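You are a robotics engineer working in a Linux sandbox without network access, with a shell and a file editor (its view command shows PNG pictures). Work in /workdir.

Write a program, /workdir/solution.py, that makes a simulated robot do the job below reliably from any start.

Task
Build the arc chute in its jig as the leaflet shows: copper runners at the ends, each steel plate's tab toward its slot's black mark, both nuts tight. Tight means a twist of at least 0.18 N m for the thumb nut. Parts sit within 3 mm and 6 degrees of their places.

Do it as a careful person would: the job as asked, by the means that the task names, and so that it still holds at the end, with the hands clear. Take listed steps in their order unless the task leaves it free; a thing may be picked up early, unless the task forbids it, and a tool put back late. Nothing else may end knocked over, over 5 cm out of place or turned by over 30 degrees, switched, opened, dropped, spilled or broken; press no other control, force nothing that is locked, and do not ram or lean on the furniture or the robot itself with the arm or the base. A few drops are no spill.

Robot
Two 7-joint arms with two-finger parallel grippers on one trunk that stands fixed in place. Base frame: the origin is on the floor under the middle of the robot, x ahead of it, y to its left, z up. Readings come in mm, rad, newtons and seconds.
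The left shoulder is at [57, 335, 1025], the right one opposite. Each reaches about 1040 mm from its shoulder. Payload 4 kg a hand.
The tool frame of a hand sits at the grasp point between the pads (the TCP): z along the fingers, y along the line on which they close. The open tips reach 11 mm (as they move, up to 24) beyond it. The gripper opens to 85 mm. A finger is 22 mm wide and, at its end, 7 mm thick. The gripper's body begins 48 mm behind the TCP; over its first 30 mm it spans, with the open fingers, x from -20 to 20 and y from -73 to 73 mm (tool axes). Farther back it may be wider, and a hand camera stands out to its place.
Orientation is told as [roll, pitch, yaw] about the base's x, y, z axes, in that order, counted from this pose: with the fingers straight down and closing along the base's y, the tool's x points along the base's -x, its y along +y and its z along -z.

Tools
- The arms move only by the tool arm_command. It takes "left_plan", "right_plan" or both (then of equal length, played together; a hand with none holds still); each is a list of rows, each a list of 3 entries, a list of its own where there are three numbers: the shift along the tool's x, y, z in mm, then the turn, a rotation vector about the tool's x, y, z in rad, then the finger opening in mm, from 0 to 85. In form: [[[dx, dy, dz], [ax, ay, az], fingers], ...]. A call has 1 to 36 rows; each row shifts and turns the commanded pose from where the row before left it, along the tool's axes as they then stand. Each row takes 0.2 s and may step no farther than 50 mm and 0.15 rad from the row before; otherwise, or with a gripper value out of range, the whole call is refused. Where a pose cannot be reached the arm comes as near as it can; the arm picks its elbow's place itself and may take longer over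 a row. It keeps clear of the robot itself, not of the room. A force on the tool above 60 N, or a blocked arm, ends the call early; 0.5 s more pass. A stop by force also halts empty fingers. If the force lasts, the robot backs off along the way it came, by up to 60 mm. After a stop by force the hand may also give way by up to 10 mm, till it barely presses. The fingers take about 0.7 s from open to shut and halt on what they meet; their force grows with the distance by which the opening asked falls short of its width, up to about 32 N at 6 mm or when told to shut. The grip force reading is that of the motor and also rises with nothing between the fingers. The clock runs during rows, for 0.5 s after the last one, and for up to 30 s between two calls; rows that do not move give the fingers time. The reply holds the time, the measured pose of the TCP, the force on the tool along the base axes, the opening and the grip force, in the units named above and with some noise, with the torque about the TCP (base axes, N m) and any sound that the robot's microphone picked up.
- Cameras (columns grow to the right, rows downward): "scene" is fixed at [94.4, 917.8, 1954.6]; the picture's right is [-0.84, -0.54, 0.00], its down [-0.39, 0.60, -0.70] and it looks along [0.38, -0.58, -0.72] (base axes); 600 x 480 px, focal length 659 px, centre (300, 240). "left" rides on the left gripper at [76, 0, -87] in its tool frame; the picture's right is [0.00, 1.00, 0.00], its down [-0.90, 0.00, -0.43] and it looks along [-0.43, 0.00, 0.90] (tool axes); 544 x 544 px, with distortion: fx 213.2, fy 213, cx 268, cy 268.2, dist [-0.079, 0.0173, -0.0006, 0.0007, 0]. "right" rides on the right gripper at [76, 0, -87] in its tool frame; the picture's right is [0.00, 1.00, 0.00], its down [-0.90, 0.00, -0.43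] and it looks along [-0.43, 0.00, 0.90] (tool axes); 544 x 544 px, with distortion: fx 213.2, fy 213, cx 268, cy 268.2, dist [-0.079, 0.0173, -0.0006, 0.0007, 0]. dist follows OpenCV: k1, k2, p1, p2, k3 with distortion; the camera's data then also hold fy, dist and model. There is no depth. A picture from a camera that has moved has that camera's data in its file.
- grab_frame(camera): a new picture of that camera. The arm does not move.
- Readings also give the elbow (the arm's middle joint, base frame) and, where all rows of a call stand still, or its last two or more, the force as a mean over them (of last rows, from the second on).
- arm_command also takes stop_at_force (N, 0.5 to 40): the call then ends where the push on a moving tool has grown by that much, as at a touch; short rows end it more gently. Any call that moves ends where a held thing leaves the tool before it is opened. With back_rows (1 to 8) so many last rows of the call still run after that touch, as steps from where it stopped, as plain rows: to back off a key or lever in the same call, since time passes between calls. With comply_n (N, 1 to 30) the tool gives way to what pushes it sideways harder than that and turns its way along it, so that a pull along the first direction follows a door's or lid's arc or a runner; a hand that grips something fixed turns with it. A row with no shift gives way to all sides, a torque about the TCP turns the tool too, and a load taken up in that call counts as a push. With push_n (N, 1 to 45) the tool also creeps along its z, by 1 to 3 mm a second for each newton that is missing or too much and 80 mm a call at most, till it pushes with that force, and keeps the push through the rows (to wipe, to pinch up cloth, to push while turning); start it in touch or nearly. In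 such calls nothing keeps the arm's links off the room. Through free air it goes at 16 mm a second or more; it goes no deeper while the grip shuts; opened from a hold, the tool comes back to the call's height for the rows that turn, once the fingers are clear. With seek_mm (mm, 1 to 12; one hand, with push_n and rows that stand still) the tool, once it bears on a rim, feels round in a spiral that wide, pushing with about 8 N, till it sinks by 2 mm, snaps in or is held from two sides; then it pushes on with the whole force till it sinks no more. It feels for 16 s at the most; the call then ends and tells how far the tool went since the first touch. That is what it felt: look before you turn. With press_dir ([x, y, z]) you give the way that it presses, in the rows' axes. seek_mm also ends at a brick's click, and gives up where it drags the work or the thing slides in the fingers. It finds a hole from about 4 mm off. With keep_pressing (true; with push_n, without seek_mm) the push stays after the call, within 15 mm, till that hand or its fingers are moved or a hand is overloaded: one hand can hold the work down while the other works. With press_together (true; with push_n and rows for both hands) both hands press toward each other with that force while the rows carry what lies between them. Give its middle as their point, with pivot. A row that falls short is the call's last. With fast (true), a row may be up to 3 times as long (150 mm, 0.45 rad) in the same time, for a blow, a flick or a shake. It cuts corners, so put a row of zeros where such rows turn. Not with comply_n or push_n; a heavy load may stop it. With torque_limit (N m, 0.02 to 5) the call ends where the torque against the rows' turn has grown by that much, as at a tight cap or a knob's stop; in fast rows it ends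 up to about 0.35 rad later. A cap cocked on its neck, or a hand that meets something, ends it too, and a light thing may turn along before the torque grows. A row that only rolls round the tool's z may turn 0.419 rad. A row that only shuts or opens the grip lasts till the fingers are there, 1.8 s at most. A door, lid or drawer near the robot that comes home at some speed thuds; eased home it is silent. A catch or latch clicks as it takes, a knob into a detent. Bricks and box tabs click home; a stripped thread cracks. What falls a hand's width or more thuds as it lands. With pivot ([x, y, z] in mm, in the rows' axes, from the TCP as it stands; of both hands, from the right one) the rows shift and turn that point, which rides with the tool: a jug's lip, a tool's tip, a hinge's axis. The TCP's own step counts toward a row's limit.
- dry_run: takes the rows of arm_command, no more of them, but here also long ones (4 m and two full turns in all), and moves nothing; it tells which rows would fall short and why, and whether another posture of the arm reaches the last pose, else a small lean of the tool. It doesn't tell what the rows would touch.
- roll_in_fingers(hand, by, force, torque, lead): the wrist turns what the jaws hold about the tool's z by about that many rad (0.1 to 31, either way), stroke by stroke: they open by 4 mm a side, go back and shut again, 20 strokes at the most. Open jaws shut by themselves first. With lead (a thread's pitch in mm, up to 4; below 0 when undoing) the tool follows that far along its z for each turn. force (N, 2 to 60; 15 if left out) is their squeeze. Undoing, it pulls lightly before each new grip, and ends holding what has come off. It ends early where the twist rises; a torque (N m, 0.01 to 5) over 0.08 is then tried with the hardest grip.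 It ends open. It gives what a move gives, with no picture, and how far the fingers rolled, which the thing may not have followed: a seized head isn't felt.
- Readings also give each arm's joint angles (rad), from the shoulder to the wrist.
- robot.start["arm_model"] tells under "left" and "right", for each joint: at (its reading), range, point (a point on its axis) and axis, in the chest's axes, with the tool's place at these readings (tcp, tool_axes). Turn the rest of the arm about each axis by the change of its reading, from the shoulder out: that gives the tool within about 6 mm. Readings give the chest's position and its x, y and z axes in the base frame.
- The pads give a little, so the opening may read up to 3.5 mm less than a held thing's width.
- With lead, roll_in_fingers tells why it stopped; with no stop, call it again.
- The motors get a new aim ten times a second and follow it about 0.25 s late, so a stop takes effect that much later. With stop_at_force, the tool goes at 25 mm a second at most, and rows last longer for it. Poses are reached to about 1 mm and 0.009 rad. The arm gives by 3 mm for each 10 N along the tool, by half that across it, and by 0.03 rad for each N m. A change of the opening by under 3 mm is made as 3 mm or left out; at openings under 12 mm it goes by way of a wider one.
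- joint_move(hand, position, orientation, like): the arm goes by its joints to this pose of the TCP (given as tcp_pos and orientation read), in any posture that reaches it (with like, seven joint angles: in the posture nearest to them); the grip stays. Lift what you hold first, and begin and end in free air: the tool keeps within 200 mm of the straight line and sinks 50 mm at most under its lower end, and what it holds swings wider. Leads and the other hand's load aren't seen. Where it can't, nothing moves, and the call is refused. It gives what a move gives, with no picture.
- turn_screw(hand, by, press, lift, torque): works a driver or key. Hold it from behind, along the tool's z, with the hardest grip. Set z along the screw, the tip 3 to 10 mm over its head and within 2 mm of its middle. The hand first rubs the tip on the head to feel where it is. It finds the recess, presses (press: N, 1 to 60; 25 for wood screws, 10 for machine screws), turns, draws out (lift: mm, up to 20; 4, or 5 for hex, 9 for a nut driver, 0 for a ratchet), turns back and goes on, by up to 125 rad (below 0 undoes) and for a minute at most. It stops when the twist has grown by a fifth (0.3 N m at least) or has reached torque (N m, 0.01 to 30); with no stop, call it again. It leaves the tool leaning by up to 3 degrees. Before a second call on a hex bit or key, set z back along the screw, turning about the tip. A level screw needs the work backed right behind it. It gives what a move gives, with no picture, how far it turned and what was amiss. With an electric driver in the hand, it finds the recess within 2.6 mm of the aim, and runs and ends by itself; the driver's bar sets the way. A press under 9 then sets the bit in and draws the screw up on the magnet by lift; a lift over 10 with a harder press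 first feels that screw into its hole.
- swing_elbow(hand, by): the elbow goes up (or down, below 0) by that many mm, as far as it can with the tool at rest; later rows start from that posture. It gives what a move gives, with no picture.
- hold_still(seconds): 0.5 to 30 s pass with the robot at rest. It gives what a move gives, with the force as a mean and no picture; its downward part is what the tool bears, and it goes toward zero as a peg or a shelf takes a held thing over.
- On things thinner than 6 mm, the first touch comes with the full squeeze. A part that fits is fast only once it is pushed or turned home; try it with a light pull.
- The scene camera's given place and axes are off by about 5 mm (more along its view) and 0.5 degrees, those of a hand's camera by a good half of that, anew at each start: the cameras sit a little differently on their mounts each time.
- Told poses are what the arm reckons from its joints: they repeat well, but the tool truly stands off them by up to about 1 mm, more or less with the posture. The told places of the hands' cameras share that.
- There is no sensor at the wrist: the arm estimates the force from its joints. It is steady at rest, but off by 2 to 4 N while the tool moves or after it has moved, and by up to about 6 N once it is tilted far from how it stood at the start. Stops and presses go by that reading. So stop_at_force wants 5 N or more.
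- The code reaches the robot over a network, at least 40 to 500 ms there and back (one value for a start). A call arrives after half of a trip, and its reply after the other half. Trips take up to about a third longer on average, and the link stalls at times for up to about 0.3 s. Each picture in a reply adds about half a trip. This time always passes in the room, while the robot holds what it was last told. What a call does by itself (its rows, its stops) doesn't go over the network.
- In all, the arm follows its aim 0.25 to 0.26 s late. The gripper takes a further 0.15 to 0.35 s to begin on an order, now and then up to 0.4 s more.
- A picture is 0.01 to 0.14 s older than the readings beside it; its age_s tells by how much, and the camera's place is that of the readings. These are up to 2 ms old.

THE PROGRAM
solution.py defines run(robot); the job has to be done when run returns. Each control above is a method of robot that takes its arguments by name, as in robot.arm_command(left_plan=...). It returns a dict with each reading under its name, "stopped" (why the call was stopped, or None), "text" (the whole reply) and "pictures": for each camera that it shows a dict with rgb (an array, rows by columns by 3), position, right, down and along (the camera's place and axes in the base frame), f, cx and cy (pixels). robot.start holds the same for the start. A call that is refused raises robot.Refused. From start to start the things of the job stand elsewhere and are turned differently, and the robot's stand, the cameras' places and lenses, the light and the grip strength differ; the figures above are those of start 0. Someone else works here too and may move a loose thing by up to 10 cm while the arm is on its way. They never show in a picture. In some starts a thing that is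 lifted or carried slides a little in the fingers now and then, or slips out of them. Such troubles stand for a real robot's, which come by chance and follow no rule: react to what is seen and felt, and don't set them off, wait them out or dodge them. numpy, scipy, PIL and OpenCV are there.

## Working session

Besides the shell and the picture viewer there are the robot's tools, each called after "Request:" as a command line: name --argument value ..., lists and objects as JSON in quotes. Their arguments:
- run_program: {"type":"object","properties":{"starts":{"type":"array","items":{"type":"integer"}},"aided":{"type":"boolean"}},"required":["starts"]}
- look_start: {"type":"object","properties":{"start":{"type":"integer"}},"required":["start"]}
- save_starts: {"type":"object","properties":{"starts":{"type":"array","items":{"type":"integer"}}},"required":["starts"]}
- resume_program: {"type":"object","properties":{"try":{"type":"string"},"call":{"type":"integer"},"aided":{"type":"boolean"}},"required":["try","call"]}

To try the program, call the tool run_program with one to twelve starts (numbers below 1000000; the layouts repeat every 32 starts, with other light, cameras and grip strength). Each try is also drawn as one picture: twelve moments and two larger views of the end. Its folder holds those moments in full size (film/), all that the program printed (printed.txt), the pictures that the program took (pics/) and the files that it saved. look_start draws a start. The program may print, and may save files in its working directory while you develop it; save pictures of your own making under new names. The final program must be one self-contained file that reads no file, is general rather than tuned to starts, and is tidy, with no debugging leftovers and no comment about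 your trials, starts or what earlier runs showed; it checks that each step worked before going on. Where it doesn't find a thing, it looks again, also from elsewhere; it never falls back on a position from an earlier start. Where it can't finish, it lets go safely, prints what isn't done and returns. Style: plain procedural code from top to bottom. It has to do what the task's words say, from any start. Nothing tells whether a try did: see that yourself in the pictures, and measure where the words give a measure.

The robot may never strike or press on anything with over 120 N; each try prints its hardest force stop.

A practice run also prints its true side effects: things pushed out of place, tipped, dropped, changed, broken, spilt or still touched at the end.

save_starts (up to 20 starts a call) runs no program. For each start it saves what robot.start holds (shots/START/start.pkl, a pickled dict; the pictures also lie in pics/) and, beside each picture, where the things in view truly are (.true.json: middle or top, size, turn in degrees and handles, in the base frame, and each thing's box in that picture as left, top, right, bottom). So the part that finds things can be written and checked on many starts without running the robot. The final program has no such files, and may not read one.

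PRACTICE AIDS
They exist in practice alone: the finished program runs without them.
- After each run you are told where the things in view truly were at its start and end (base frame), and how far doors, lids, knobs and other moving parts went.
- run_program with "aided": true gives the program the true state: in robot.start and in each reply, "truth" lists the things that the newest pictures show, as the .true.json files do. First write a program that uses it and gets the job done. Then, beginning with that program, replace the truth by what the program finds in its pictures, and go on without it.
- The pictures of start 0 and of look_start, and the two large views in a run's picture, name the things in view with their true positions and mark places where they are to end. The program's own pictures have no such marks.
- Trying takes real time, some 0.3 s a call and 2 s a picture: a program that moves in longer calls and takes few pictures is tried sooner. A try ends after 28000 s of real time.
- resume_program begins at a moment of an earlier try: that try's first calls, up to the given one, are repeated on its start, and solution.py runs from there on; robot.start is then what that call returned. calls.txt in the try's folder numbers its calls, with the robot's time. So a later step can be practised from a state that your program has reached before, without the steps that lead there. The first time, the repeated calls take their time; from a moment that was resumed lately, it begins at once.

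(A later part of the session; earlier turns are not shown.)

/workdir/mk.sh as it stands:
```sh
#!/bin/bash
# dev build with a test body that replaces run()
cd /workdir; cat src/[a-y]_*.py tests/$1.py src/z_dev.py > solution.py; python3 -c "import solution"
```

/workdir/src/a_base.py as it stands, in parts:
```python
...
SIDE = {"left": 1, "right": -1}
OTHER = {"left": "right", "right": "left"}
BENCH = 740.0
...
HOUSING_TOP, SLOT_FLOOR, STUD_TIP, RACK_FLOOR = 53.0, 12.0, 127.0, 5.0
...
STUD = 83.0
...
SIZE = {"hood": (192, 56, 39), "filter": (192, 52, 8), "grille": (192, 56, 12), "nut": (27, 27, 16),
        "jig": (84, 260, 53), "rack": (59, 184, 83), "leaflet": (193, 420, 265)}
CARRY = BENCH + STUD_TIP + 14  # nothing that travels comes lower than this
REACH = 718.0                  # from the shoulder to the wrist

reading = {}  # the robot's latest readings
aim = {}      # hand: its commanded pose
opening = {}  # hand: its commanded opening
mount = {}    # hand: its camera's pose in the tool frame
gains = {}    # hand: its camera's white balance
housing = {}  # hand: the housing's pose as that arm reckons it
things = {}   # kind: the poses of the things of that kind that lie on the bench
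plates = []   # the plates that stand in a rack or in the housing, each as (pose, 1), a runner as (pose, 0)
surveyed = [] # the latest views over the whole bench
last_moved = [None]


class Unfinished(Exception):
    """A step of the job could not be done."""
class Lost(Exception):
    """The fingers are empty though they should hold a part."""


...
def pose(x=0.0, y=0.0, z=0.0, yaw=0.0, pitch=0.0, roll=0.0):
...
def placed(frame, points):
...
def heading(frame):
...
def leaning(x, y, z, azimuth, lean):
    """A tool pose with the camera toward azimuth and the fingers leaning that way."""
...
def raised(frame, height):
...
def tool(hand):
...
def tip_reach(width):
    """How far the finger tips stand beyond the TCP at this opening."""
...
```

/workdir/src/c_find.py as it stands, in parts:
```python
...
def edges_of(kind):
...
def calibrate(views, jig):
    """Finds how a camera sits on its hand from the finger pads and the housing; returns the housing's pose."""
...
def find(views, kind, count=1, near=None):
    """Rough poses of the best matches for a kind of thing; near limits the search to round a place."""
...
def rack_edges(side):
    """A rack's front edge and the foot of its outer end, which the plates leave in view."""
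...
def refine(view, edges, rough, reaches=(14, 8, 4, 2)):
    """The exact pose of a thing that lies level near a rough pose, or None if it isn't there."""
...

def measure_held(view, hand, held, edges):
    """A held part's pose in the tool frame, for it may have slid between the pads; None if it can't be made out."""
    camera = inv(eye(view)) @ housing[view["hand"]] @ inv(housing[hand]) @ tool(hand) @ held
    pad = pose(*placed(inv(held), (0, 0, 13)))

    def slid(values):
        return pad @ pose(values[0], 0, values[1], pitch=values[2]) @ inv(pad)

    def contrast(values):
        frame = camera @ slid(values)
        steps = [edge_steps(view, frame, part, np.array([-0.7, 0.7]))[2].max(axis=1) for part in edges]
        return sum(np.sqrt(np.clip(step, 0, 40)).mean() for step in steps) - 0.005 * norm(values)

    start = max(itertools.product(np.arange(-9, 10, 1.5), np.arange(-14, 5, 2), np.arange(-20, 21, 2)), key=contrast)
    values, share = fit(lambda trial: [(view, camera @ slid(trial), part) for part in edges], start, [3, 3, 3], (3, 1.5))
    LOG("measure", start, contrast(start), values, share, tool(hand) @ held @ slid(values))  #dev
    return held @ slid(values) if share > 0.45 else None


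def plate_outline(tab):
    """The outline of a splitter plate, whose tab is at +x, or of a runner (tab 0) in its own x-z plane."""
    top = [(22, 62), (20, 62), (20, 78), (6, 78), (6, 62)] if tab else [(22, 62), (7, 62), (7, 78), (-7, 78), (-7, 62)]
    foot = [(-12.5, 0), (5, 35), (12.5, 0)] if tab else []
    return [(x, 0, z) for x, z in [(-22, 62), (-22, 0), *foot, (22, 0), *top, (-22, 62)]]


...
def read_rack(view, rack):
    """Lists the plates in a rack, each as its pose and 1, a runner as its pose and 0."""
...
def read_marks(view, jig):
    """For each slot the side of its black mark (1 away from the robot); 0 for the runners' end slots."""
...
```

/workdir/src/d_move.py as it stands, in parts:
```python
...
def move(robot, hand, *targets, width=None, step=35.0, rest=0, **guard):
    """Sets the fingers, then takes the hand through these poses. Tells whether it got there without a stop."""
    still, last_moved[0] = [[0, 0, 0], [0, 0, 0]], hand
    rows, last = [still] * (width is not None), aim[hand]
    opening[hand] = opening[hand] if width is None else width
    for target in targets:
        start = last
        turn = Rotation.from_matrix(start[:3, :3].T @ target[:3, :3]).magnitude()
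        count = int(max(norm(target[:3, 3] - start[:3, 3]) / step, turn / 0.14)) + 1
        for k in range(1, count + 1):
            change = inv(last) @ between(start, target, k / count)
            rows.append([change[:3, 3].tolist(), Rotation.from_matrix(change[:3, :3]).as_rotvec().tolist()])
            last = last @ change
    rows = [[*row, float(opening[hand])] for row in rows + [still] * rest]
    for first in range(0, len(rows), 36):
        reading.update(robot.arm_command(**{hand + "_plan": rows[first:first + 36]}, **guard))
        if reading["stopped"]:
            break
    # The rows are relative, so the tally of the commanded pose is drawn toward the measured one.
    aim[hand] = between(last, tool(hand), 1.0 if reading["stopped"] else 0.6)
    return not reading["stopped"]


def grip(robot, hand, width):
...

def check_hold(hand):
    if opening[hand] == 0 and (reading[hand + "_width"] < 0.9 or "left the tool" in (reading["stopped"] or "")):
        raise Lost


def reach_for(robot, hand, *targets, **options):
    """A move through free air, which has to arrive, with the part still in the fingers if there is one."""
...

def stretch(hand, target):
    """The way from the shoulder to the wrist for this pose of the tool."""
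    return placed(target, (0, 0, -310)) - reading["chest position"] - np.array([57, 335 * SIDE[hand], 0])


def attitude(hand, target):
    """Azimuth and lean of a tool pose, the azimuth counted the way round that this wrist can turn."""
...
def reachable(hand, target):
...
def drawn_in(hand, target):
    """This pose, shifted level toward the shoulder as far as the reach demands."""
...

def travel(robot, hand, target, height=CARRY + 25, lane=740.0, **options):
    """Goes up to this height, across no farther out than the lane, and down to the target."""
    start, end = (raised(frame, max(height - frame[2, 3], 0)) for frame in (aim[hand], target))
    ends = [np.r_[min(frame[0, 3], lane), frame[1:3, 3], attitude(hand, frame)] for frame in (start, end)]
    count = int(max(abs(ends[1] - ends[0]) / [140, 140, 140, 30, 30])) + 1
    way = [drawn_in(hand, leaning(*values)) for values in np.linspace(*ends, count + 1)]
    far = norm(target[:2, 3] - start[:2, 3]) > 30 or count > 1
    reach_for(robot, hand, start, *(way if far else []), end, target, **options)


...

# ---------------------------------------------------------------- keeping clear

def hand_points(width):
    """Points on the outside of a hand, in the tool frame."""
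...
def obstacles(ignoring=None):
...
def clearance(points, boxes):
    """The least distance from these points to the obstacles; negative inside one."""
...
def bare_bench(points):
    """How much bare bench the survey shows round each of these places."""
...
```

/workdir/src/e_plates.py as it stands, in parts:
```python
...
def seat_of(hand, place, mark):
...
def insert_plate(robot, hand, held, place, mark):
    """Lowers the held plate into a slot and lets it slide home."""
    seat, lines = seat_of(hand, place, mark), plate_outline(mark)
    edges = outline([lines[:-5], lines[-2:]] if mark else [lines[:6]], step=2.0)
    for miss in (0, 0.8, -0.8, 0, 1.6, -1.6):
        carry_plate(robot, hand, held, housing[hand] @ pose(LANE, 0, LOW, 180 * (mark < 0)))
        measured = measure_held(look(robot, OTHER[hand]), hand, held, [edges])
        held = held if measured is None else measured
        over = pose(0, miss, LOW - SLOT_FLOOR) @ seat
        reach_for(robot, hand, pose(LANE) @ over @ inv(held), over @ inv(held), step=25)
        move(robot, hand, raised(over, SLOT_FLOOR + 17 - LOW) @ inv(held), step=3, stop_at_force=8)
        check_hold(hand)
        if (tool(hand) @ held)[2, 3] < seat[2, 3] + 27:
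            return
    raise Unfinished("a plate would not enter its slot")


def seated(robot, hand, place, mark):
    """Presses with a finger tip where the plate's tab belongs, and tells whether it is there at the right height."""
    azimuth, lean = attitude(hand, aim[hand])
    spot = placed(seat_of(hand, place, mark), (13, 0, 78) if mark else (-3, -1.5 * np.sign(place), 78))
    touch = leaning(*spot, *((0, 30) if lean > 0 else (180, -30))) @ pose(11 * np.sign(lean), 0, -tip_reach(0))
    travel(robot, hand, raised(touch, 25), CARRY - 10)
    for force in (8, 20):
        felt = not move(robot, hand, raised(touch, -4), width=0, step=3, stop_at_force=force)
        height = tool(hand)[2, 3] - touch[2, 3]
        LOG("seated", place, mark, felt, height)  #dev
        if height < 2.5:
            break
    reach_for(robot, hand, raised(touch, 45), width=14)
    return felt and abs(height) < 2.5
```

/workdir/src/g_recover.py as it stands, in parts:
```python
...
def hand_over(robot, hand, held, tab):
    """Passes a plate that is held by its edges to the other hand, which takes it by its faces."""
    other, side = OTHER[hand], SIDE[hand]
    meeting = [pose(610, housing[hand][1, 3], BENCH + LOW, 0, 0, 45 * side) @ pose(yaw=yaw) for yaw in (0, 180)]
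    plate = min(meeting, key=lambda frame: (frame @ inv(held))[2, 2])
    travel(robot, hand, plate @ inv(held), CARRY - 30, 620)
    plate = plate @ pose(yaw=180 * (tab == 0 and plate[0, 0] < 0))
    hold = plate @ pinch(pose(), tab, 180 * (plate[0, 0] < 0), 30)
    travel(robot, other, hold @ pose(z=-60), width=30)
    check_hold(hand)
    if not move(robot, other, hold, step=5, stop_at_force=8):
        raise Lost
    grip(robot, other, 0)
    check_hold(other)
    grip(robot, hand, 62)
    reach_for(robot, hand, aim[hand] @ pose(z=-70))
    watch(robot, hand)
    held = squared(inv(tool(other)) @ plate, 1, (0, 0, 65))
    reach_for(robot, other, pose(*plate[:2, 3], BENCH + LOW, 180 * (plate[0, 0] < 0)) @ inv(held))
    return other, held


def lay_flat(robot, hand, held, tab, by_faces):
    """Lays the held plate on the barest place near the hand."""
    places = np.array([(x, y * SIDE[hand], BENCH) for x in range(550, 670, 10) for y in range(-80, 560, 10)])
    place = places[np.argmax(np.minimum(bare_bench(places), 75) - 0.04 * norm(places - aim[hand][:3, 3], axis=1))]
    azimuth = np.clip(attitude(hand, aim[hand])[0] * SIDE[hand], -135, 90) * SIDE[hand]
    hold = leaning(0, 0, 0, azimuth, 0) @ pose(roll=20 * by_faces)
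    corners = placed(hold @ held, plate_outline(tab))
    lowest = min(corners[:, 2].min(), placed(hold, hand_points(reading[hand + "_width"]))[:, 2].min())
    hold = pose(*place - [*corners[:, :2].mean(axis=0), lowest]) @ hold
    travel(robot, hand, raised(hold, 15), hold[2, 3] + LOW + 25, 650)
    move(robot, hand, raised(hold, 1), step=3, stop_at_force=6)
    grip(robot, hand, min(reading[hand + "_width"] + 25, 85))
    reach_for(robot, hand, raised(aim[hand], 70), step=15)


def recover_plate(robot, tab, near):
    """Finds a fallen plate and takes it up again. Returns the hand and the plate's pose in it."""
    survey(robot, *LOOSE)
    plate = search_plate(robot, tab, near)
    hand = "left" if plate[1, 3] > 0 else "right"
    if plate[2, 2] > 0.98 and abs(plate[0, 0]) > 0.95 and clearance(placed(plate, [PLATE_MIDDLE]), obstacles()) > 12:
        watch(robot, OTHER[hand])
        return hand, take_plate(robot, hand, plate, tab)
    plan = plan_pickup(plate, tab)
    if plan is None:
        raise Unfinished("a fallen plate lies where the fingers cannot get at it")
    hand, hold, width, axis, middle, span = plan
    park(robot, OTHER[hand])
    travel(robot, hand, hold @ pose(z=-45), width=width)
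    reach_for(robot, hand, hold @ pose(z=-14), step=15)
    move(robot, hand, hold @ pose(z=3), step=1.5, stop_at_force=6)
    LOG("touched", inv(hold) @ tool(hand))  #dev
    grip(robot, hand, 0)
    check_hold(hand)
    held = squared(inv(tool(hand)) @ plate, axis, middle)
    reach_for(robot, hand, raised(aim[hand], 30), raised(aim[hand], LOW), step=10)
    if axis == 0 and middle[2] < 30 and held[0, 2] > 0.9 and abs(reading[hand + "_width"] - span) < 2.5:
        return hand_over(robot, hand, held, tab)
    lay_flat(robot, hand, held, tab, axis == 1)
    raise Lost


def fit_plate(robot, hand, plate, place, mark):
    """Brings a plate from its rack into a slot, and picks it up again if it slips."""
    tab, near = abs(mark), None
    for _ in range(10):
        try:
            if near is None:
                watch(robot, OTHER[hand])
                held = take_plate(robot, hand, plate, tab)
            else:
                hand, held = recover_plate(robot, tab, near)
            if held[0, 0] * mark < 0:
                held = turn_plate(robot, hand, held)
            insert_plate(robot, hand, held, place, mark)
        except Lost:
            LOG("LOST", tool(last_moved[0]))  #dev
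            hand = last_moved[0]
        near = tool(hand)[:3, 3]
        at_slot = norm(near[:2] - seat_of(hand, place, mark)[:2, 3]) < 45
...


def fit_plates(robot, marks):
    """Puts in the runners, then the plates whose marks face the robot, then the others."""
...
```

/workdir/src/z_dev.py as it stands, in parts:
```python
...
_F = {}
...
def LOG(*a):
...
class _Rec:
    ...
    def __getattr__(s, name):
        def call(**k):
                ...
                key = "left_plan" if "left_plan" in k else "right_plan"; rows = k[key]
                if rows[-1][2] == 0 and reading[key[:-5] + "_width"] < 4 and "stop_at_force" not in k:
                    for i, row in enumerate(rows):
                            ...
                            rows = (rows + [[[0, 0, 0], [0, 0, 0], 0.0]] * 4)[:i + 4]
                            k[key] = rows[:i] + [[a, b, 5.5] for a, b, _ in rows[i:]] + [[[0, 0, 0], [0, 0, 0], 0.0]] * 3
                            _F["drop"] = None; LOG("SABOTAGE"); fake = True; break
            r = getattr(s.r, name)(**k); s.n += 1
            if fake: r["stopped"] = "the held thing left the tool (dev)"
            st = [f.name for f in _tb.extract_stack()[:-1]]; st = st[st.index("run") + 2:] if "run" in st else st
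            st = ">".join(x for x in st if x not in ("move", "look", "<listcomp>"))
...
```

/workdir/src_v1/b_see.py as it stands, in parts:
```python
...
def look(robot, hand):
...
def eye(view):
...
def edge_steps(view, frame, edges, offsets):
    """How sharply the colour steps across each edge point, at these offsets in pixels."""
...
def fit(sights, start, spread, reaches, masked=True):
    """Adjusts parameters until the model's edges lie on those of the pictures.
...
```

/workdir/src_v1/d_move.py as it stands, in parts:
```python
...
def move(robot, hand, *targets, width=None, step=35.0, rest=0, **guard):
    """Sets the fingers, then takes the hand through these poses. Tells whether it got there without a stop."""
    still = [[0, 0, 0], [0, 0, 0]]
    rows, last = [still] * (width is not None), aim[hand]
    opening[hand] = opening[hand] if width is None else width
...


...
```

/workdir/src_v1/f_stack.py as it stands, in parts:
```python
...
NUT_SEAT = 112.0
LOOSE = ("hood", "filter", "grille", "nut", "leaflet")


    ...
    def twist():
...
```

```bash
cd /workdir; grep -h "left the tool" runs/*/log.txt | sed 's/.*STOP//' | sort | uniq -c | head -5; cp -r src src_v2
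python3 - <<'E'
import re
def sub(f,a,b,n=1):
    s=open('src/'+f).read(); assert s.count(a)>=1,(f,a); open('src/'+f,'w').write(s.replace(a,b) if n==0 else s.replace(a,b,n))
sub('a_base.py','''reading = {}  # the robot's latest readings
aim = {}      # hand: its commanded pose
opening = {}  # hand: its commanded opening
mount = {}    # hand: its camera's pose in the tool frame
gains = {}    # hand: its camera's white balance
housing = {}  # hand: the housing's pose as that arm reckons it
things = {}   # kind: the poses of the things of that kind that lie on the bench
plates = []   # the plates that stand in a rack or in the housing, each as (pose, 1), a runner as (pose, 0)
surveyed = [] # the latest views over the whole bench
last_moved = [None]
''','''POSTURE = [0.1, 0.4, 0, 1.4, 0, 0.9, 0]  # joint angles with the elbow up and room to turn either way
LOOKOUTS = ((510, 270), (620, 420), (640, 180), (470, 420))  # from where the left hand looks over the bench

reading = {}   # the robot's latest readings
aim = {}       # hand: its commanded pose
opening = {}   # hand: its commanded opening
mount = {}     # hand: its camera's pose in the tool frame
gains = {}     # hand: its camera's white balance
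housing = {}   # hand: the housing's pose as that arm reckons it
things = {}    # kind: the poses of the things of that kind that lie on the bench
plates = []    # the plates that stand in a rack or in the housing, each as (pose, 1), a runner as (pose, 0)
surveyed = []  # the latest views over the whole bench
''')
sub('a_base.py','''"""The fingers are empty though they should hold a part."""''','''"""The hand that is named no longer holds its part."""''')
s=open('src/c_find.py').read()
a=s.index('def measure_held');b=s.index('def plate_outline')
s=s[:a]+'''def measure_held(view, hand, held, edges, give):
    """A held part's pose in the tool frame, for it may have slid between the pads.

    give tells how far it may have shifted and turned, in the order of a pose's six numbers.
    """
    camera = inv(eye(view)) @ housing[view["hand"]] @ inv(housing[hand]) @ tool(hand) @ held
    pad = pose(*placed(inv(held), (0, 0, 13)))

    def slid(values):
        return pad @ pose(*values) @ inv(pad)

    def contrast(values):
        frame = camera @ slid(values)
        steps = [edge_steps(view, frame, part, np.array([-0.7, 0.7]))[2].max(axis=1) for part in edges]
        return sum(np.sqrt(np.clip(step, 0, 40)).mean() for step in steps) - 0.01 * norm(values)

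    ranges = [np.arange(-count, count + 1) * 1.5 for count in (2.6 * np.array(give)).astype(int)]
    start = max(itertools.product(*ranges), key=contrast)
    values, share = fit(lambda trial: [(view, camera @ slid(trial), part) for part in edges], start, give, (4, 2.5, 1.5))
    LOG("measure", start, contrast(start), values, share, tool(hand) @ held @ slid(values))  #dev
    return held @ slid(values) if share > 0.5 else held


'''+s[b:]
open('src/c_find.py','w').write(s)

s=open('src/d_move.py').read()
s=s.replace('''    still, last_moved[0] = [[0, 0, 0], [0, 0, 0]], hand
''','''    still = [[0, 0, 0], [0, 0, 0]]
''').replace('''1.0 if reading["stopped"] else 0.6)''','''1.0 if reading["stopped"] or "push_n" in guard else 0.6)''')
a=s.index('def check_hold');b=s.index('def stretch')
s=s[:a]+'''def check_hold():
    stop = reading["stopped"] or ""
    for hand in SIDE:
        if opening[hand] == 0 and (reading[hand + "_width"] < 0.9 or "left the tool" in stop and f"{hand} hand" in stop):
            raise Lost(hand)


def reach_for(robot, hand, *targets, **options):
    """A move through free air, with the part still in the fingers if there is one. Tells whether it arrived."""
    for way in (targets, targets[-1:]):
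        free = move(robot, hand, *way, **options)
        check_hold()
        if not free:
            raise Unfinished(f"the {hand} arm was stopped on its way: {reading['stopped']}")
        short = norm(tool(hand)[:3, 3] - targets[-1][:3, 3])
        if short < 1.5:
            break
    return short < 8


'''+s[b:]
a=s.index('def travel');b=s.index('# ---------------------------------------------------------------- keeping clear')
s=s[:a]+'''def lookout(hand, x, y):
    return leaning(x, y * SIDE[hand], BENCH + 340, 0, 25)


def unwind(robot, hand, x, y):
    """Takes an arm by its joints to a lookout and into its best posture, from which it drifts as it works."""
    target = lookout(hand, x, y)
    move(robot, hand, drawn_in(hand, raised(aim[hand], max(target[2, 3] - aim[hand][2, 3], 0))))
    reading.update(robot.joint_move(hand=hand, position=target[:3, 3].tolist(),
                                    orientation=[0, np.radians(25), np.pi], like=POSTURE))
    aim[hand] = tool(hand)


def travel(robot, hand, target, height=CARRY + 25, lane=740.0, **options):
    """Goes up to this height, across no farther out than the lane, and down to the target."""
    for _ in range(2):
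        start, end = (raised(frame, max(height - frame[2, 3], 0)) for frame in (aim[hand], target))
        ends = [np.r_[min(frame[0, 3], lane), frame[1:3, 3], attitude(hand, frame)] for frame in (start, end)]
        count = int(max(abs(ends[1] - ends[0]) / [140, 140, 140, 30, 30])) + 1
        way = [drawn_in(hand, leaning(*values)) for values in np.linspace(*ends, count + 1)]
        far = norm(target[:2, 3] - start[:2, 3]) > 30 or count > 1
        if reach_for(robot, hand, start, *(way if far else []), end, target, **options):
            return
        LOG("NOTE short", target, reading[hand + "_joint angles"], [v for k, v in reading.items() if "reach" in k][-1:])  #dev
        unwind(robot, hand, *LOOKOUTS[0])
        height = max(height, CARRY + 100)
    raise Unfinished(f"the {hand} arm could not reach a place")


def park(robot, hand, x=470, y=450):
    """Takes the empty hand up and out of the way."""
    travel(robot, hand, lookout(hand, x, y), width=85)
    if np.abs(np.array(reading[hand + "_joint angles"]) - POSTURE).max() > 0.8:
        unwind(robot, hand, x, y)


def survey(robot, wanted, attempt=0):
    """Looks over the bench with both hands, on each attempt from elsewhere, and notes where these things lie."""
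    for hand in SIDE:
        park(robot, hand, *LOOKOUTS[attempt % len(LOOKOUTS)])
    surveyed[:] = [look(robot, hand) for hand in SIDE]
    for kind in wanted:
        things[kind] = find(surveyed, kind, 2 if kind in ("rack", "nut") else 1)


def press(robot, hand, spot, azimuth, lean, width):
    """Presses down on a spot with the finger tips. Tells whether they met something at its height."""
    touch = leaning(*spot, azimuth, lean) @ pose(11 * np.sign(lean), 0, -tip_reach(width))
    travel(robot, hand, raised(touch, 22), touch[2, 3] + 35)
    for force in (8, 12, 20):
        felt = not move(robot, hand, raised(touch, -6), width=width, step=3, stop_at_force=force)
        height = tool(hand)[2, 3] - touch[2, 3]
        LOG("pressed", spot, felt, height)  #dev
        if height < 2.5:
            break
    reach_for(robot, hand, raised(touch, 45), width=width + 14)
    return felt and abs(height) < 2.5


'''+s[b:]
s=s.rstrip('\n')+'''


def barest_place(hand):
    """The place near the hand with the most bare bench round it."""
    places = np.array([(x, y * SIDE[hand], BENCH) for x in range(550, 670, 10) for y in range(-80, 560, 10)])
    return places[np.argmax(np.minimum(bare_bench(places), 100) - 0.03 * norm(places - aim[hand][:3, 3], axis=1))]


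def put_down(robot, hand):
    """Lowers whatever the hand holds on to the bare bench and lets go of it."""
    azimuth, lean = attitude(hand, aim[hand])
    spot = leaning(*barest_place(hand), azimuth, lean) @ pose(z=-13)
    travel(robot, hand, raised(spot, 100), CARRY + 90)
    move(robot, hand, raised(spot, 8), step=4, stop_at_force=8)
    grip(robot, hand, min(reading[hand + "_width"] + 20, 85))
    reach_for(robot, hand, raised(aim[hand], 70), step=15)


'''
open('src/d_move.py','w').write(s)

s=open('src/e_plates.py').read()
s=s.replace('check_hold(hand)','check_hold()').replace('        raise Lost\n','        raise Lost(hand)\n')
s=s.replace('''        measured = measure_held(look(robot, OTHER[hand]), hand, held, [edges])
        held = held if measured is None else measured
''','''        held = measure_held(look(robot, OTHER[hand]), hand, held, [edges], (2, 0.05, 3, 0.05, 4, 0.05))
''')
a=s.index('def seated')
s=s[:a]+'''def seated(robot, hand, place, mark):
    """Presses where the plate's tab belongs, and tells whether it is there at the right height."""
    spot = placed(seat_of(hand, place, mark), (13, 0, 78) if mark else (-3, -1.5 * np.sign(place), 78))
    return press(robot, hand, spot, *((0, 30) if attitude(hand, aim[hand])[1] > 0 else (180, -30)), 0)


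'''
open('src/e_plates.py','w').write(s)

s=open('src/g_recover.py').read()
s=s.replace('check_hold(hand)','check_hold()').replace('check_hold(other)','check_hold()')
s=s.replace('''stop_at_force=8):
        raise Lost
''','''stop_at_force=8):
        raise Lost(hand)
''').replace('''    raise Lost


def fit_plate''','''    raise Lost(hand)


def fit_plate''')
s=s.replace('''    places = np.array([(x, y * SIDE[hand], BENCH) for x in range(550, 670, 10) for y in range(-80, 560, 10)])
    place = places[np.argmax(np.minimum(bare_bench(places), 75) - 0.04 * norm(places - aim[hand][:3, 3], axis=1))]
''','').replace('pose(*place - [*corners','pose(*barest_place(hand) - [*corners')
s=s.replace('survey(robot, *LOOSE)','survey(robot, LOOSE)')
s=s.replace('''        except Lost:
            LOG("LOST", tool(last_moved[0]))  #dev
            hand = last_moved[0]
''','''        except Lost as lost:
            hand = lost.args[0]
            LOG("LOST", tool(hand))  #dev
''')
open('src/g_recover.py','w').write(s)
E
cat > src/h_stack.py <<'E'
# ---------------------------------------------------------------- hood, filter and grille

SEAT = {"hood": 53.0, "filter": 92.0, "grille": 100.0}  # heights of the seated parts' undersides
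NUT_SEAT = 112.0


def clasp(kind, part, azimuth, lean):
    """The tool pose that holds a level part across its width, the pads ending above its underside."""
    tip, angle = tip_reach(SIZE[kind][1]), np.radians(lean)
    height = {"hood": 21, "nut": 2}.get(kind, 1) + tip * np.cos(angle) + 11 * np.sin(angle)
    return pose(*part[:3, 3], azimuth) @ leaning((6 - tip) * np.sin(angle), 0, height, 0, lean)


def over_studs(hand, kind, along):
    """Where this hand holds a part before it lowers it; along is the part's place along the housing."""
    spot = housing[hand] @ pose(0, along, CARRY - BENCH, -90 * SIDE[hand])
    if kind != "nut":
        return spot
    return pose(*spot[:3, 3], np.degrees(np.arctan2(spot[1, 3] - 335 * SIDE[hand], spot[0, 3] - 57)))


def plan_grip(kind, part, along):
    """The best way to grip a part, and whether it can go from there straight to its place; None if there is none."""
    if kind == "nut":
        ways = itertools.product(SIDE, range(-180, 180, 10), range(20, 56, 5), [0], [0])
    else:
        ways = itertools.product(SIDE, (0, 180), range(20, 56, 5), (0, 10, -10, 20, -20), (0, 25, -25, 50, -50))
    best, least, boxes = None, np.inf, obstacles(part)
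    for hand, turn, lean, skew, offset in ways:
        hold = clasp(kind, part @ pose(offset), heading(part) + turn + skew, lean)
        target = over_studs(hand, kind, along)
        direct = skew == offset == 0 and lean < 50 and reachable(hand, clasp(kind, target, heading(target), lean))
        cost = 0.3 * abs(lean - 34) + abs(skew) + 0.3 * abs(offset) + 30 * (not direct) + norm(stretch(hand, hold)) / 100
        if cost > least or not reachable(hand, hold) or not reachable(hand, raised(hold, CARRY - BENCH)):
            continue
        span = SIZE[kind][1] / np.cos(np.radians(skew)) + 22 * np.tan(np.radians(abs(skew)))
        for margin in (11, 7, 4):
            width = min(span + 2 * margin, 85)
            points = np.vstack([placed(raised(hold, up), hand_points(width)) for up in (0, 20, 50, 100)])
            total = cost + 0.3 * (11 - margin) + 5 * max(7 - clearance(points, boxes), 0)
            if total < least:
                least, best = total, (hand, pose(offset, yaw=turn), skew, lean, width, direct)
    LOG("plan", kind, part, least, best)  #dev
    return best


def free_place(hand, kind, held, along):
    """A pose on the bare bench where this hand can lay a part so that it can be gripped well."""
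    length, width, _ = SIZE[kind]
    footprint = [(x, y, 0) for x in np.linspace(-length, length, 9) / 2 for y in (-width / 2, 0, width / 2)]
    places = [pose(x, y, BENCH, yaw * SIDE[hand])
              for x in range(540, 800, 20) for y in range(-560, 561, 20) for yaw in (-90, -60, -30, 0)]
    room = bare_bench(np.array([placed(place, footprint) for place in places])).min(axis=1)
    for place in sorted(itertools.compress(places, room > 20), key=lambda place: abs(place[1, 3] - housing[hand][1, 3])):
        hold = place @ inv(held)
        if reachable(hand, raised(hold, CARRY - BENCH)) and clearance(placed(hold, hand_points(85)), obstacles()) > 8:
            plan = plan_grip(kind, place, along)
            if plan and plan[-1]:
                return place
    raise Unfinished(f"there is no free place on the bench for the {kind}")


def lay_down(robot, hand, kind, held, place):
    travel(robot, hand, raised(place, 25) @ inv(held), CARRY + norm(held[:3, 3]))
    move(robot, hand, raised(place, -2) @ inv(held), step=3, stop_at_force=8)
    grip(robot, hand, SIZE[kind][1] + 14)
    reach_for(robot, hand, raised(aim[hand], 60))


def take(robot, kind, along):
    """Picks up a part of this kind, first moving it if it lies awkwardly. Returns the hand and the part's pose in it."""
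    for attempt in range(10):
        survey(robot, LOOSE, max(attempt - 1, 0))
        if not things[kind]:
            continue
        rough = sorted(things[kind], key=lambda frame: -along * frame[1, 3])[attempt // 2 % len(things[kind])]
        plan = plan_grip(kind, rough, along)
        if plan is None:
            continue
        hand, handle, skew, lean, width, direct = plan
        hold = clasp(kind, rough @ handle, heading(rough @ handle) + skew, lean)
        park(robot, OTHER[hand])
        travel(robot, hand, raised(hold, 115), width=85, rest=1)
        part = refine(look(robot, hand), edges_of(kind), rough)
        if part is None and attempt < 3:
            continue
        if part is None:
            part, direct = rough, False
        hold = part @ inv(rough) @ hold
        reach_for(robot, hand, raised(hold, 45), width=width, step=20)
        direct &= move(robot, hand, hold, step=5, stop_at_force=10)
        grip(robot, hand, 0)
        if abs(reading[hand + "_width"] + 1 - SIZE[kind][1]) > 3.5:
            grip(robot, hand, width)
            continue
        # The pads turn the part square with them; its x axis is counted the way that the fingers lean.
        part = part @ handle @ pose(yaw=skew) @ pose(-handle[0, 3] * handle[0, 0])
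        gripped = refine(look(robot, hand), edges_of(kind), part)
        LOG("gripped", gripped is not None and inv(part) @ gripped)  #dev
        direct &= gripped is not None and norm(gripped[:3, 3] - part[:3, 3]) < 2.5
        held, things[kind] = inv(tool(hand)) @ part, []
        reach_for(robot, hand, raised(aim[hand], 30), step=10)
        if direct:
            return hand, held
        lay_down(robot, hand, kind, held, free_place(hand, kind, held, along))
    raise Unfinished(f"the {kind} could not be found or picked up")


def thread(robot, hand, kind, held, along):
    """Feeds the held part on to the studs. Returns its pose in the hand."""
    spot = over_studs(hand, kind, along)
    give = (1, 1, 1.6, 0.01, 0.01, 0.01) if kind == "nut" else (0.3, 0.6, 3, 0.3, 2, 0.3)
    travel(robot, hand, spot @ inv(held), CARRY + norm(held[:3, 3]), rest=1)
    for miss in (0, 1.5, -1.5, 1.5j, -1.5j):
        held = measure_held(look(robot, hand), hand, held, edges_of(kind), give)
        above = spot @ pose(miss.real, miss.imag)
        above = above @ pose(*_F.get("miss", (0, 0)))  #dev
        reach_for(robot, hand, raised(above, -4) @ inv(held), raised(above, -9) @ inv(held), step=4)
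        move(robot, hand, raised(above, -26) @ inv(held), step=1.5, stop_at_force=6)
        check_hold()
        LOG("entered", kind, miss, tool(hand) @ held)  #dev
        if (tool(hand) @ held)[2, 3] > BENCH + STUD_TIP - 5:
            move(robot, hand, rest=3, push_n=10, seek_mm=4, press_dir=(-tool(hand)[2, :3]).tolist())
            check_hold()
            LOG("NOTE sought", kind, tool(hand) @ held, reading["stopped"], reading["text"].split("\n")[-1])  #dev
        if (tool(hand) @ held)[2, 3] < BENCH + STUD_TIP - 5:
            return held
        reach_for(robot, hand, spot @ inv(held), step=10, rest=1)
    put_down(robot, hand)
    raise Lost(hand)


def stack(robot, kind):
    """Sets the hood, the filter or the grille on the studs and presses it home."""
    for _ in range(5):
        try:
            hand, held = take(robot, kind, 0)
            held = thread(robot, hand, kind, held, 0)
        except Lost as lost:
            LOG("LOST", kind, tool(lost.args[0]))  #dev
            grip(robot, lost.args[0], 85)
            continue
        drop = (tool(hand) @ held)[2, 3] - BENCH - SEAT[kind]
        move(robot, hand, raised(aim[hand], 0.5 - drop), step=4, stop_at_force=12)
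        LOG("down", kind, tool(hand) @ held)  #dev
        grip(robot, hand, 72)
        top = placed(housing[hand], (0, 0, SEAT[kind] + SIZE[kind][2]))
        reach_for(robot, hand, raised(aim[hand], 45), step=20)
        if press(robot, hand, top, -90 * SIDE[hand], 35, SIZE[kind][1] - 13):
            return
    raise Unfinished(f"the {kind} could not be seated")


# ---------------------------------------------------------------- thumb nuts

def start_nut(robot, along):
    """Sets a nut on the stud at this place along the housing."""
    for _ in range(5):
        try:
            hand, held = take(robot, "nut", along)
            held = thread(robot, hand, "nut", held, along)
        except Lost as lost:
            LOG("LOST", "nut", tool(lost.args[0]))  #dev
            grip(robot, lost.args[0], 85)
            continue
        nut = tool(hand) @ held
        grip(robot, hand, 40)
        reach_for(robot, hand, raised(aim[hand], 50), step=20, rest=1)
        if refine(look(robot, hand), edges_of("nut"), nut, (6, 3, 2)) is not None:
            return
    raise Unfinished("a nut could not be set on its stud")


def tighten(robot, hand):
    """Runs down the nut on this hand's side, stroke by stroke, until it withstands the twist three times in a row."""
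    park(robot, OTHER[hand])
    park(robot, hand, *LOOKOUTS[0])
    spot = over_studs(hand, "nut", STUD * SIDE[hand])
    turns = heading(spot) + np.linspace(60, -60, 17)
    lean = next(lean for lean in range(20, 50, 3) if all(reachable(hand, clasp("nut", spot, turn, lean)) for turn in turns))
    seat = raised(spot, BENCH + NUT_SEAT - spot[2, 3])
    height, firm = 8.0, 0
    travel(robot, hand, clasp("nut", raised(seat, 40), turns[0], lean), width=38)
    for _ in range(50):
        holds = [clasp("nut", raised(seat, height), turn, lean) for turn in turns]
        back = [hold for hold, turn in zip(holds, turns) if turn > heading(tool(hand)) or turn == turns[0]]
        # The stroke is begun with open fingers, so that the joints' friction is not taken for twist.
        move(robot, hand, *back[::-1], clasp("nut", raised(seat, height), turns[0] + 5, lean), holds[0], width=38, step=6)
        grip(robot, hand, 0)
        if reading[hand + "_width"] < 23:
            raise Unfinished("a nut is missing from its stud")
        if firm == 3:
            break
        move(robot, hand, *holds[1:], torque_limit=0.25)
        turned = turns[0] - heading(tool(hand))
        firm = firm + 1 if turned < 50 else 0
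        height = max(height - turned / 360, 0)
        LOG("stroke", turned, height, reading[hand + "_width"])  #dev
    move(robot, hand, *holds[1:9])
    grip(robot, hand, 38)
    reach_for(robot, hand, raised(aim[hand], 45), step=20)
    if not (firm == 3 and press(robot, hand, placed(seat, (0, 0, SIZE["nut"][2])), heading(spot), 30, 0)):
        raise Unfinished("a nut is not tight on the grille")


E
cat > src/y_run.py <<'E'
# ---------------------------------------------------------------- the job

def study(robot, hand, wide):
    """Calibrates a hand's camera on the jig and finds the rack on its side. Returns the marks, the rack and its plates."""
    side, jig, close = SIDE[hand], things["jig"][0], []
    for spot, width in (((-35, 0, 165, 0, 35), 85), ((-10, 20 * side, 165, -90 * side, 35), 85),
                        ((-25, 170 * side, 155, -90 * side, 57), 30)):
        travel(robot, hand, jig @ leaning(*spot), width=width, rest=1)
        close.append(look(robot, hand))
    housing[hand] = calibrate(close + [wide], jig)
    rough = max(things["rack"], key=lambda frame: side * frame[1, 3])
    for aside in (150, 130, 170):
        travel(robot, hand, rough @ leaning(-30, aside * side, 165, 0, 30), width=85, rest=1)
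        view = look(robot, hand)
        rack = refine(view, rack_edges(side), rough)
        stock = [] if rack is None else read_rack(view, rack)
        LOG("stock", hand, rack, housing[hand], [tab for _, tab in stock])  #dev
        if sorted(tab for _, tab in stock) == [0] + [1] * 6:
            return read_marks(close[1], housing[hand]), rack, stock
    raise Unfinished(f"the plates in the {hand} rack could not be made out")


def prepare(robot):
    """Finds the jig, the racks and their plates, and returns the slots' marks."""
    trouble = Unfinished("the jig and its racks were not found")
    for attempt in range(len(LOOKOUTS)):
        survey(robot, SIZE, attempt)
        if not things["jig"] or len(things["rack"]) < 2:
            continue
        try:
            marks, racks, stocks = zip(*(study(robot, hand, wide) for hand, wide in zip(SIDE, surveyed)))
        except Unfinished as unclear:
            trouble = unclear
            continue
        if marks[0] == marks[1]:
            things.update(rack=list(racks), jig=[housing["left"]])
            plates[:] = stocks[0] + stocks[1]
            return marks[0]
    raise trouble


def withdraw(robot):
    """Lays down what a hand may still hold, and takes both hands clear."""
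    for hand in SIDE:
        try:
            if opening[hand] == 0 and reading[hand + "_width"] > 0.9:
                put_down(robot, hand)
            park(robot, hand)
        except (Unfinished, Lost, robot.Refused):
            print(f"The {hand} hand could not be taken clear.")


def run(robot):
    reading.update(robot.start)
    for hand in SIDE:
        aim[hand], opening[hand] = tool(hand), 85
    steps = ["runners and plates", *SEAT, "nuts"]
    try:
        for hand in SIDE:
            unwind(robot, hand, *LOOKOUTS[0])
        fit_plates(robot, prepare(robot))
        for kind in SEAT:
            steps.pop(0)
            stack(robot, kind)
        steps.pop(0)
        for side in SIDE.values():
            start_nut(robot, STUD * side)
        for hand in SIDE:
            tighten(robot, hand)
        print("The arc chute is built and both nuts are tight.")
    except (Unfinished, robot.Refused) as trouble:
        print(f"Stopped because {trouble}. Not done: {', '.join(steps)}.")
        LOG("UNFINISHED", trouble)  #dev
    withdraw(robot)


E
python3 - <<'E'
s=open('/workdir/src/a_base.py').read()
s=s.replace('''CARRY = BENCH''','''LOOSE = ("hood", "filter", "grille", "nut", "leaflet")
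CARRY = BENCH''');open('/workdir/src/a_base.py','w').write(s)
s=open('/workdir/src/z_dev.py').read()
s=s.replace('''            if fake: r["stopped"] = "the held thing left the tool (dev)"
''','''            if fake: r["stopped"] = "the held thing left the tool (dev) " + key[:-5] + " hand"
            odd = {a: b for a, b in r.items() if not a.startswith(("left_", "right_", "chest", "left joints", "right joints")) and a not in ("stopped", "text", "clock", "pictures", "truth")}
            if odd: LOG("odd", str(odd)[:250])
''').replace('reading[key[:-5] + "_width"] < 4 and','_F.get("lo", 0) < reading[key[:-5] + "_width"] < _F.get("hi", 4) and').replace('[[a, b, 5.5] for','[[a, b, reading[key[:-5] + "_width"] + 4] for')
open('/workdir/src/z_dev.py','w').write(s)
E
./build.sh
```

```text
      1  stopped in row 10 (left hand): the held thing left the tool; the commanded pose is now the
      1  stopped in row 11 (right hand): the held thing left the tool; the commanded pose is now th
      1  stopped in row 15 (left hand): the held thing left the tool; the commanded pose is now the
      1  stopped in row 16 (right hand): the held thing left the tool; the commanded pose is now th
      6  stopped in row 4 (left hand): the held thing left the tool; the commanded pose is now the 
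1317 solution.py
```

```bash
cd /workdir; python3 - <<'E'
def sub(f,a,b):
    s=open('src/'+f).read(); assert s.count(a)==1,(f,a); open('src/'+f,'w').write(s.replace(a,b))
sub('d_move.py','touch[2, 3] + 35)','touch[2, 3] + 35, width=width)')
sub('d_move.py','raised(touch, -6), width=width, step=3','raised(touch, -6), step=3')
sub('d_move.py','raised(touch, 45), width=width + 14)','raised(touch, 45))')
sub('e_plates.py','else (180, -30)), 0)','else (180, -30)), 1)')
sub('h_stack.py','heading(spot), 30, 0))','heading(spot), 30, 1))')
E
cat > tests/top.py <<'E'
_stack, _nut = stack, start_nut
_rng = np.random.default_rng(1)
def _miss():
    a = _rng.uniform(0, 6.28); _F["miss"] = 2.2 * np.array([np.cos(a), np.sin(a)]); LOG("NOTE miss", _F["miss"])
def fit_plates(robot, marks): pass
def stack(robot, kind): _miss(); _stack(robot, kind)
def start_nut(robot, along): _miss(); _nut(robot, along)
E
./mk.sh top
cat > rep.py <<'E'
import sys,glob,re,pickle
for d in sorted(glob.glob(f'/workdir/runs/{sys.argv[1]}_start*'),key=lambda d:int(d.split('start')[1])):
    L=open(d+'/log.txt').read().split('\n');out=[];last='0 t0';press=[];strokes=[];grips=[]
    for l in L:
        if re.match(r'\d+ t\d',l): last=l
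        n=last.split()[0]
        short=lambda l:re.sub(r' F \[.*?STOP.*?\): ',' STOP ',l).replace('fit_plates>fit_plate>','').replace('>reach_for','')[:135]
        if 'STOP' in l and not re.search(r'(turn_plate|start_nut>thread|press|recover_plate|lay_flat|lay_down) <.*force on|torque grew|\(dev\)',l): out.append(short(l))
        m=re.match(r'# measure \[.*?\] \S+ \[(.*?)\] (\S+)',l)
        if m and (max(abs(float(x)) for x in m.group(1).split())>3 or float(m.group(2))<.6): out.append(f'{n} slid [{m.group(1)}] {m.group(2)}')
        if re.match(r'# (UNFIN|Traceback|NOTE|LOST|odd|found|SABO)|\w+Error',l): out.append(n+' '+l[2:230])
        if l.startswith('# stand') and abs(float(l.split()[-1][:-1]))>2: out.append(n+' '+l)
        if l.startswith('# plan') and ('False' in l or 'None' in l): out.append(n+' '+l[2:150])
        if l.startswith('# pickup'): out.append(n+' '+l[2:150])
        if l.startswith('# refine') and (float(l.split()[-1])<.55): out.append(n+' '+l)
        if l.startswith('# pressed'): press.append('%.1f'%float(l.split()[-1])+('' if 'True' in l else '!'))
        if l.startswith('# stroke'): strokes.append('.' if float(l.split()[2])>110 else '%d'%(float(l.split()[2])/10))
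        if l.startswith('# gripped'): grips.append(' '.join(l.split()[2:4])[1:])
    print('==',d.split('/')[-1],*last.split()[:2])
    if 's' in sys.argv[2:]: print('   press',*press,'| strokes',''.join(strokes),'| grips',', '.join(grips))
    for o in out: print('  ',o)
E
```

```text
(no output)
```

Request:
run_program --starts '[8,26]' --aided true

```text
start 8: the program ran to its end; ended at 627 s after 223 calls; force stops 0; side effects: none; picture: runs/024_start8/film.png
truly, at the start (base frame, mm): arc runner middle [750.0, 345.0, 784.0], turned -90.0 degrees; splitter plate middle [750.0, 323.0, 784.0], turned -90.0 degrees; splitter plate middle [750.0, 301.0, 784.0], turned -90.0 degrees; splitter plate middle [750.0, 281.0, 784.0], turned -90.0 degrees; splitter plate middle [750.0, 259.0, 784.0], turned -90.0 degrees; splitter plate middle [750.0, 237.0, 784.0], turned -90.0 degrees; splitter plate middle [750.0, 215.0, 784.0], turned -90.0 degrees; splitter plate middle [750.0, -213.0, 784.0], turned -90.0 degrees; splitter plate middle [750.0, -235.0, 784.0], turned -90.0 degrees; splitter plate middle [750.0, -257.0, 784.0], turned -90.0 degrees; splitter plate middle [750.0, -281.0, 784.0], turned -90.0 degrees; splitter plate middle [750.0, -301.0, 784.0], turned -90.0 degrees; splitter plate middle [750.0, -325.0, 784.0], turned -90.0 degrees; arc runner middle [750.0, -345.0, 784.0], turned -90.0 degrees; chute hood middle [651.0, 320.0, 759.0], turned -72.0 degrees; flame filter middle [608.0, -430.0, 744.0], turned -52.0 degrees
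truly, at the end (base frame, mm): arc runner middle [750.0, 345.0, 784.0], turned -90.0 degrees; splitter plate middle [750.0, 323.0, 784.0], turned -90.0 degrees; splitter plate middle [750.0, 301.0, 784.0], turned -90.0 degrees; splitter plate middle [750.0, 281.0, 784.0], turned -90.0 degrees; splitter plate middle [750.0, 259.0, 784.0], turned -90.0 degrees; splitter plate middle [750.0, 237.0, 784.0], turned -90.0 degrees; splitter plate middle [750.0, 215.0, 784.0], turned -90.0 degrees; splitter plate middle [750.0, -213.0, 784.0], turned -90.0 degrees; splitter plate middle [750.0, -235.0, 784.0], turned -90.0 degrees; splitter plate middle [750.0, -257.0, 784.0], turned -90.0 degrees; splitter plate middle [750.0, -281.0, 784.0], turned -90.0 degrees; splitter plate middle [750.0, -301.0, 784.0], turned -90.0 degrees; splitter plate middle [750.0, -325.0, 784.0], turned -90.0 degrees; arc runner middle [750.0, -345.0, 784.0], turned -90.0 degrees; chute hood middle [725.0, 1.0, 812.0], turned -90.0 degrees; flame filter middle [724.0, 0.0, 836.0], turned 90.0 degrees
Stopped because a nut is not tight on the grille. Not done: nuts.

start 26: the program ran to its end; ended at 256 s after 95 calls; force stops 0; side effects: none; picture: runs/024_start26/film.png
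truly, at the start (base frame, mm): arc runner middle [750.0, 345.0, 784.0], turned -90.0 degrees; splitter plate middle [750.0, 323.0, 784.0], turned -90.0 degrees; splitter plate middle [750.0, 301.0, 784.0], turned -90.0 degrees; splitter plate middle [750.0, 281.0, 784.0], turned -90.0 degrees; splitter plate middle [750.0, 259.0, 784.0], turned -90.0 degrees; splitter plate middle [750.0, 237.0, 784.0], turned -90.0 degrees; splitter plate middle [750.0, 215.0, 784.0], turned -90.0 degrees; splitter plate middle [750.0, -213.0, 784.0], turned -90.0 degrees; splitter plate middle [750.0, -235.0, 784.0], turned -90.0 degrees; splitter plate middle [750.0, -257.0, 784.0], turned -90.0 degrees; splitter plate middle [750.0, -281.0, 784.0], turned -90.0 degrees; splitter plate middle [750.0, -301.0, 784.0], turned -90.0 degrees; splitter plate middle [750.0, -325.0, 784.0], turned -90.0 degrees; arc runner middle [750.0, -345.0, 784.0], turned -90.0 degrees; chute hood middle [549.0, 235.0, 759.0], turned 101.0 degrees; flame filter middle [600.0, -201.0, 744.0], turned 25.0 degrees
truly, at the end (base frame, mm): arc runner middle [750.0, 345.0, 784.0], turned -90.0 degrees; splitter plate middle [750.0, 323.0, 784.0], turned -90.0 degrees; splitter plate middle [750.0, 301.0, 784.0], turned -90.0 degrees; splitter plate middle [750.0, 281.0, 784.0], turned -90.0 degrees; splitter plate middle [750.0, 259.0, 784.0], turned -90.0 degrees; splitter plate middle [750.0, 237.0, 784.0], turned -90.0 degrees; splitter plate middle [750.0, 215.0, 784.0], turned -90.0 degrees; splitter plate middle [750.0, -213.0, 784.0], turned -90.0 degrees; splitter plate middle [750.0, -235.0, 784.0], turned -90.0 degrees; splitter plate middle [750.0, -257.0, 784.0], turned -90.0 degrees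; splitter plate middle [750.0, -281.0, 784.0], turned -90.0 degrees; splitter plate middle [750.0, -301.0, 784.0], turned -90.0 degrees; splitter plate middle [750.0, -325.0, 784.0], turned -90.0 degrees; arc runner middle [750.0, -345.0, 784.0], turned -90.0 degrees; chute hood middle [725.0, 1.0, 813.0], turned 90.0 degrees; flame filter middle [600.0, -201.0, 744.0], turned 25.0 degrees
Stopped because the hood could not be found or picked up. Not done: hood, filter, grille, nuts.
```

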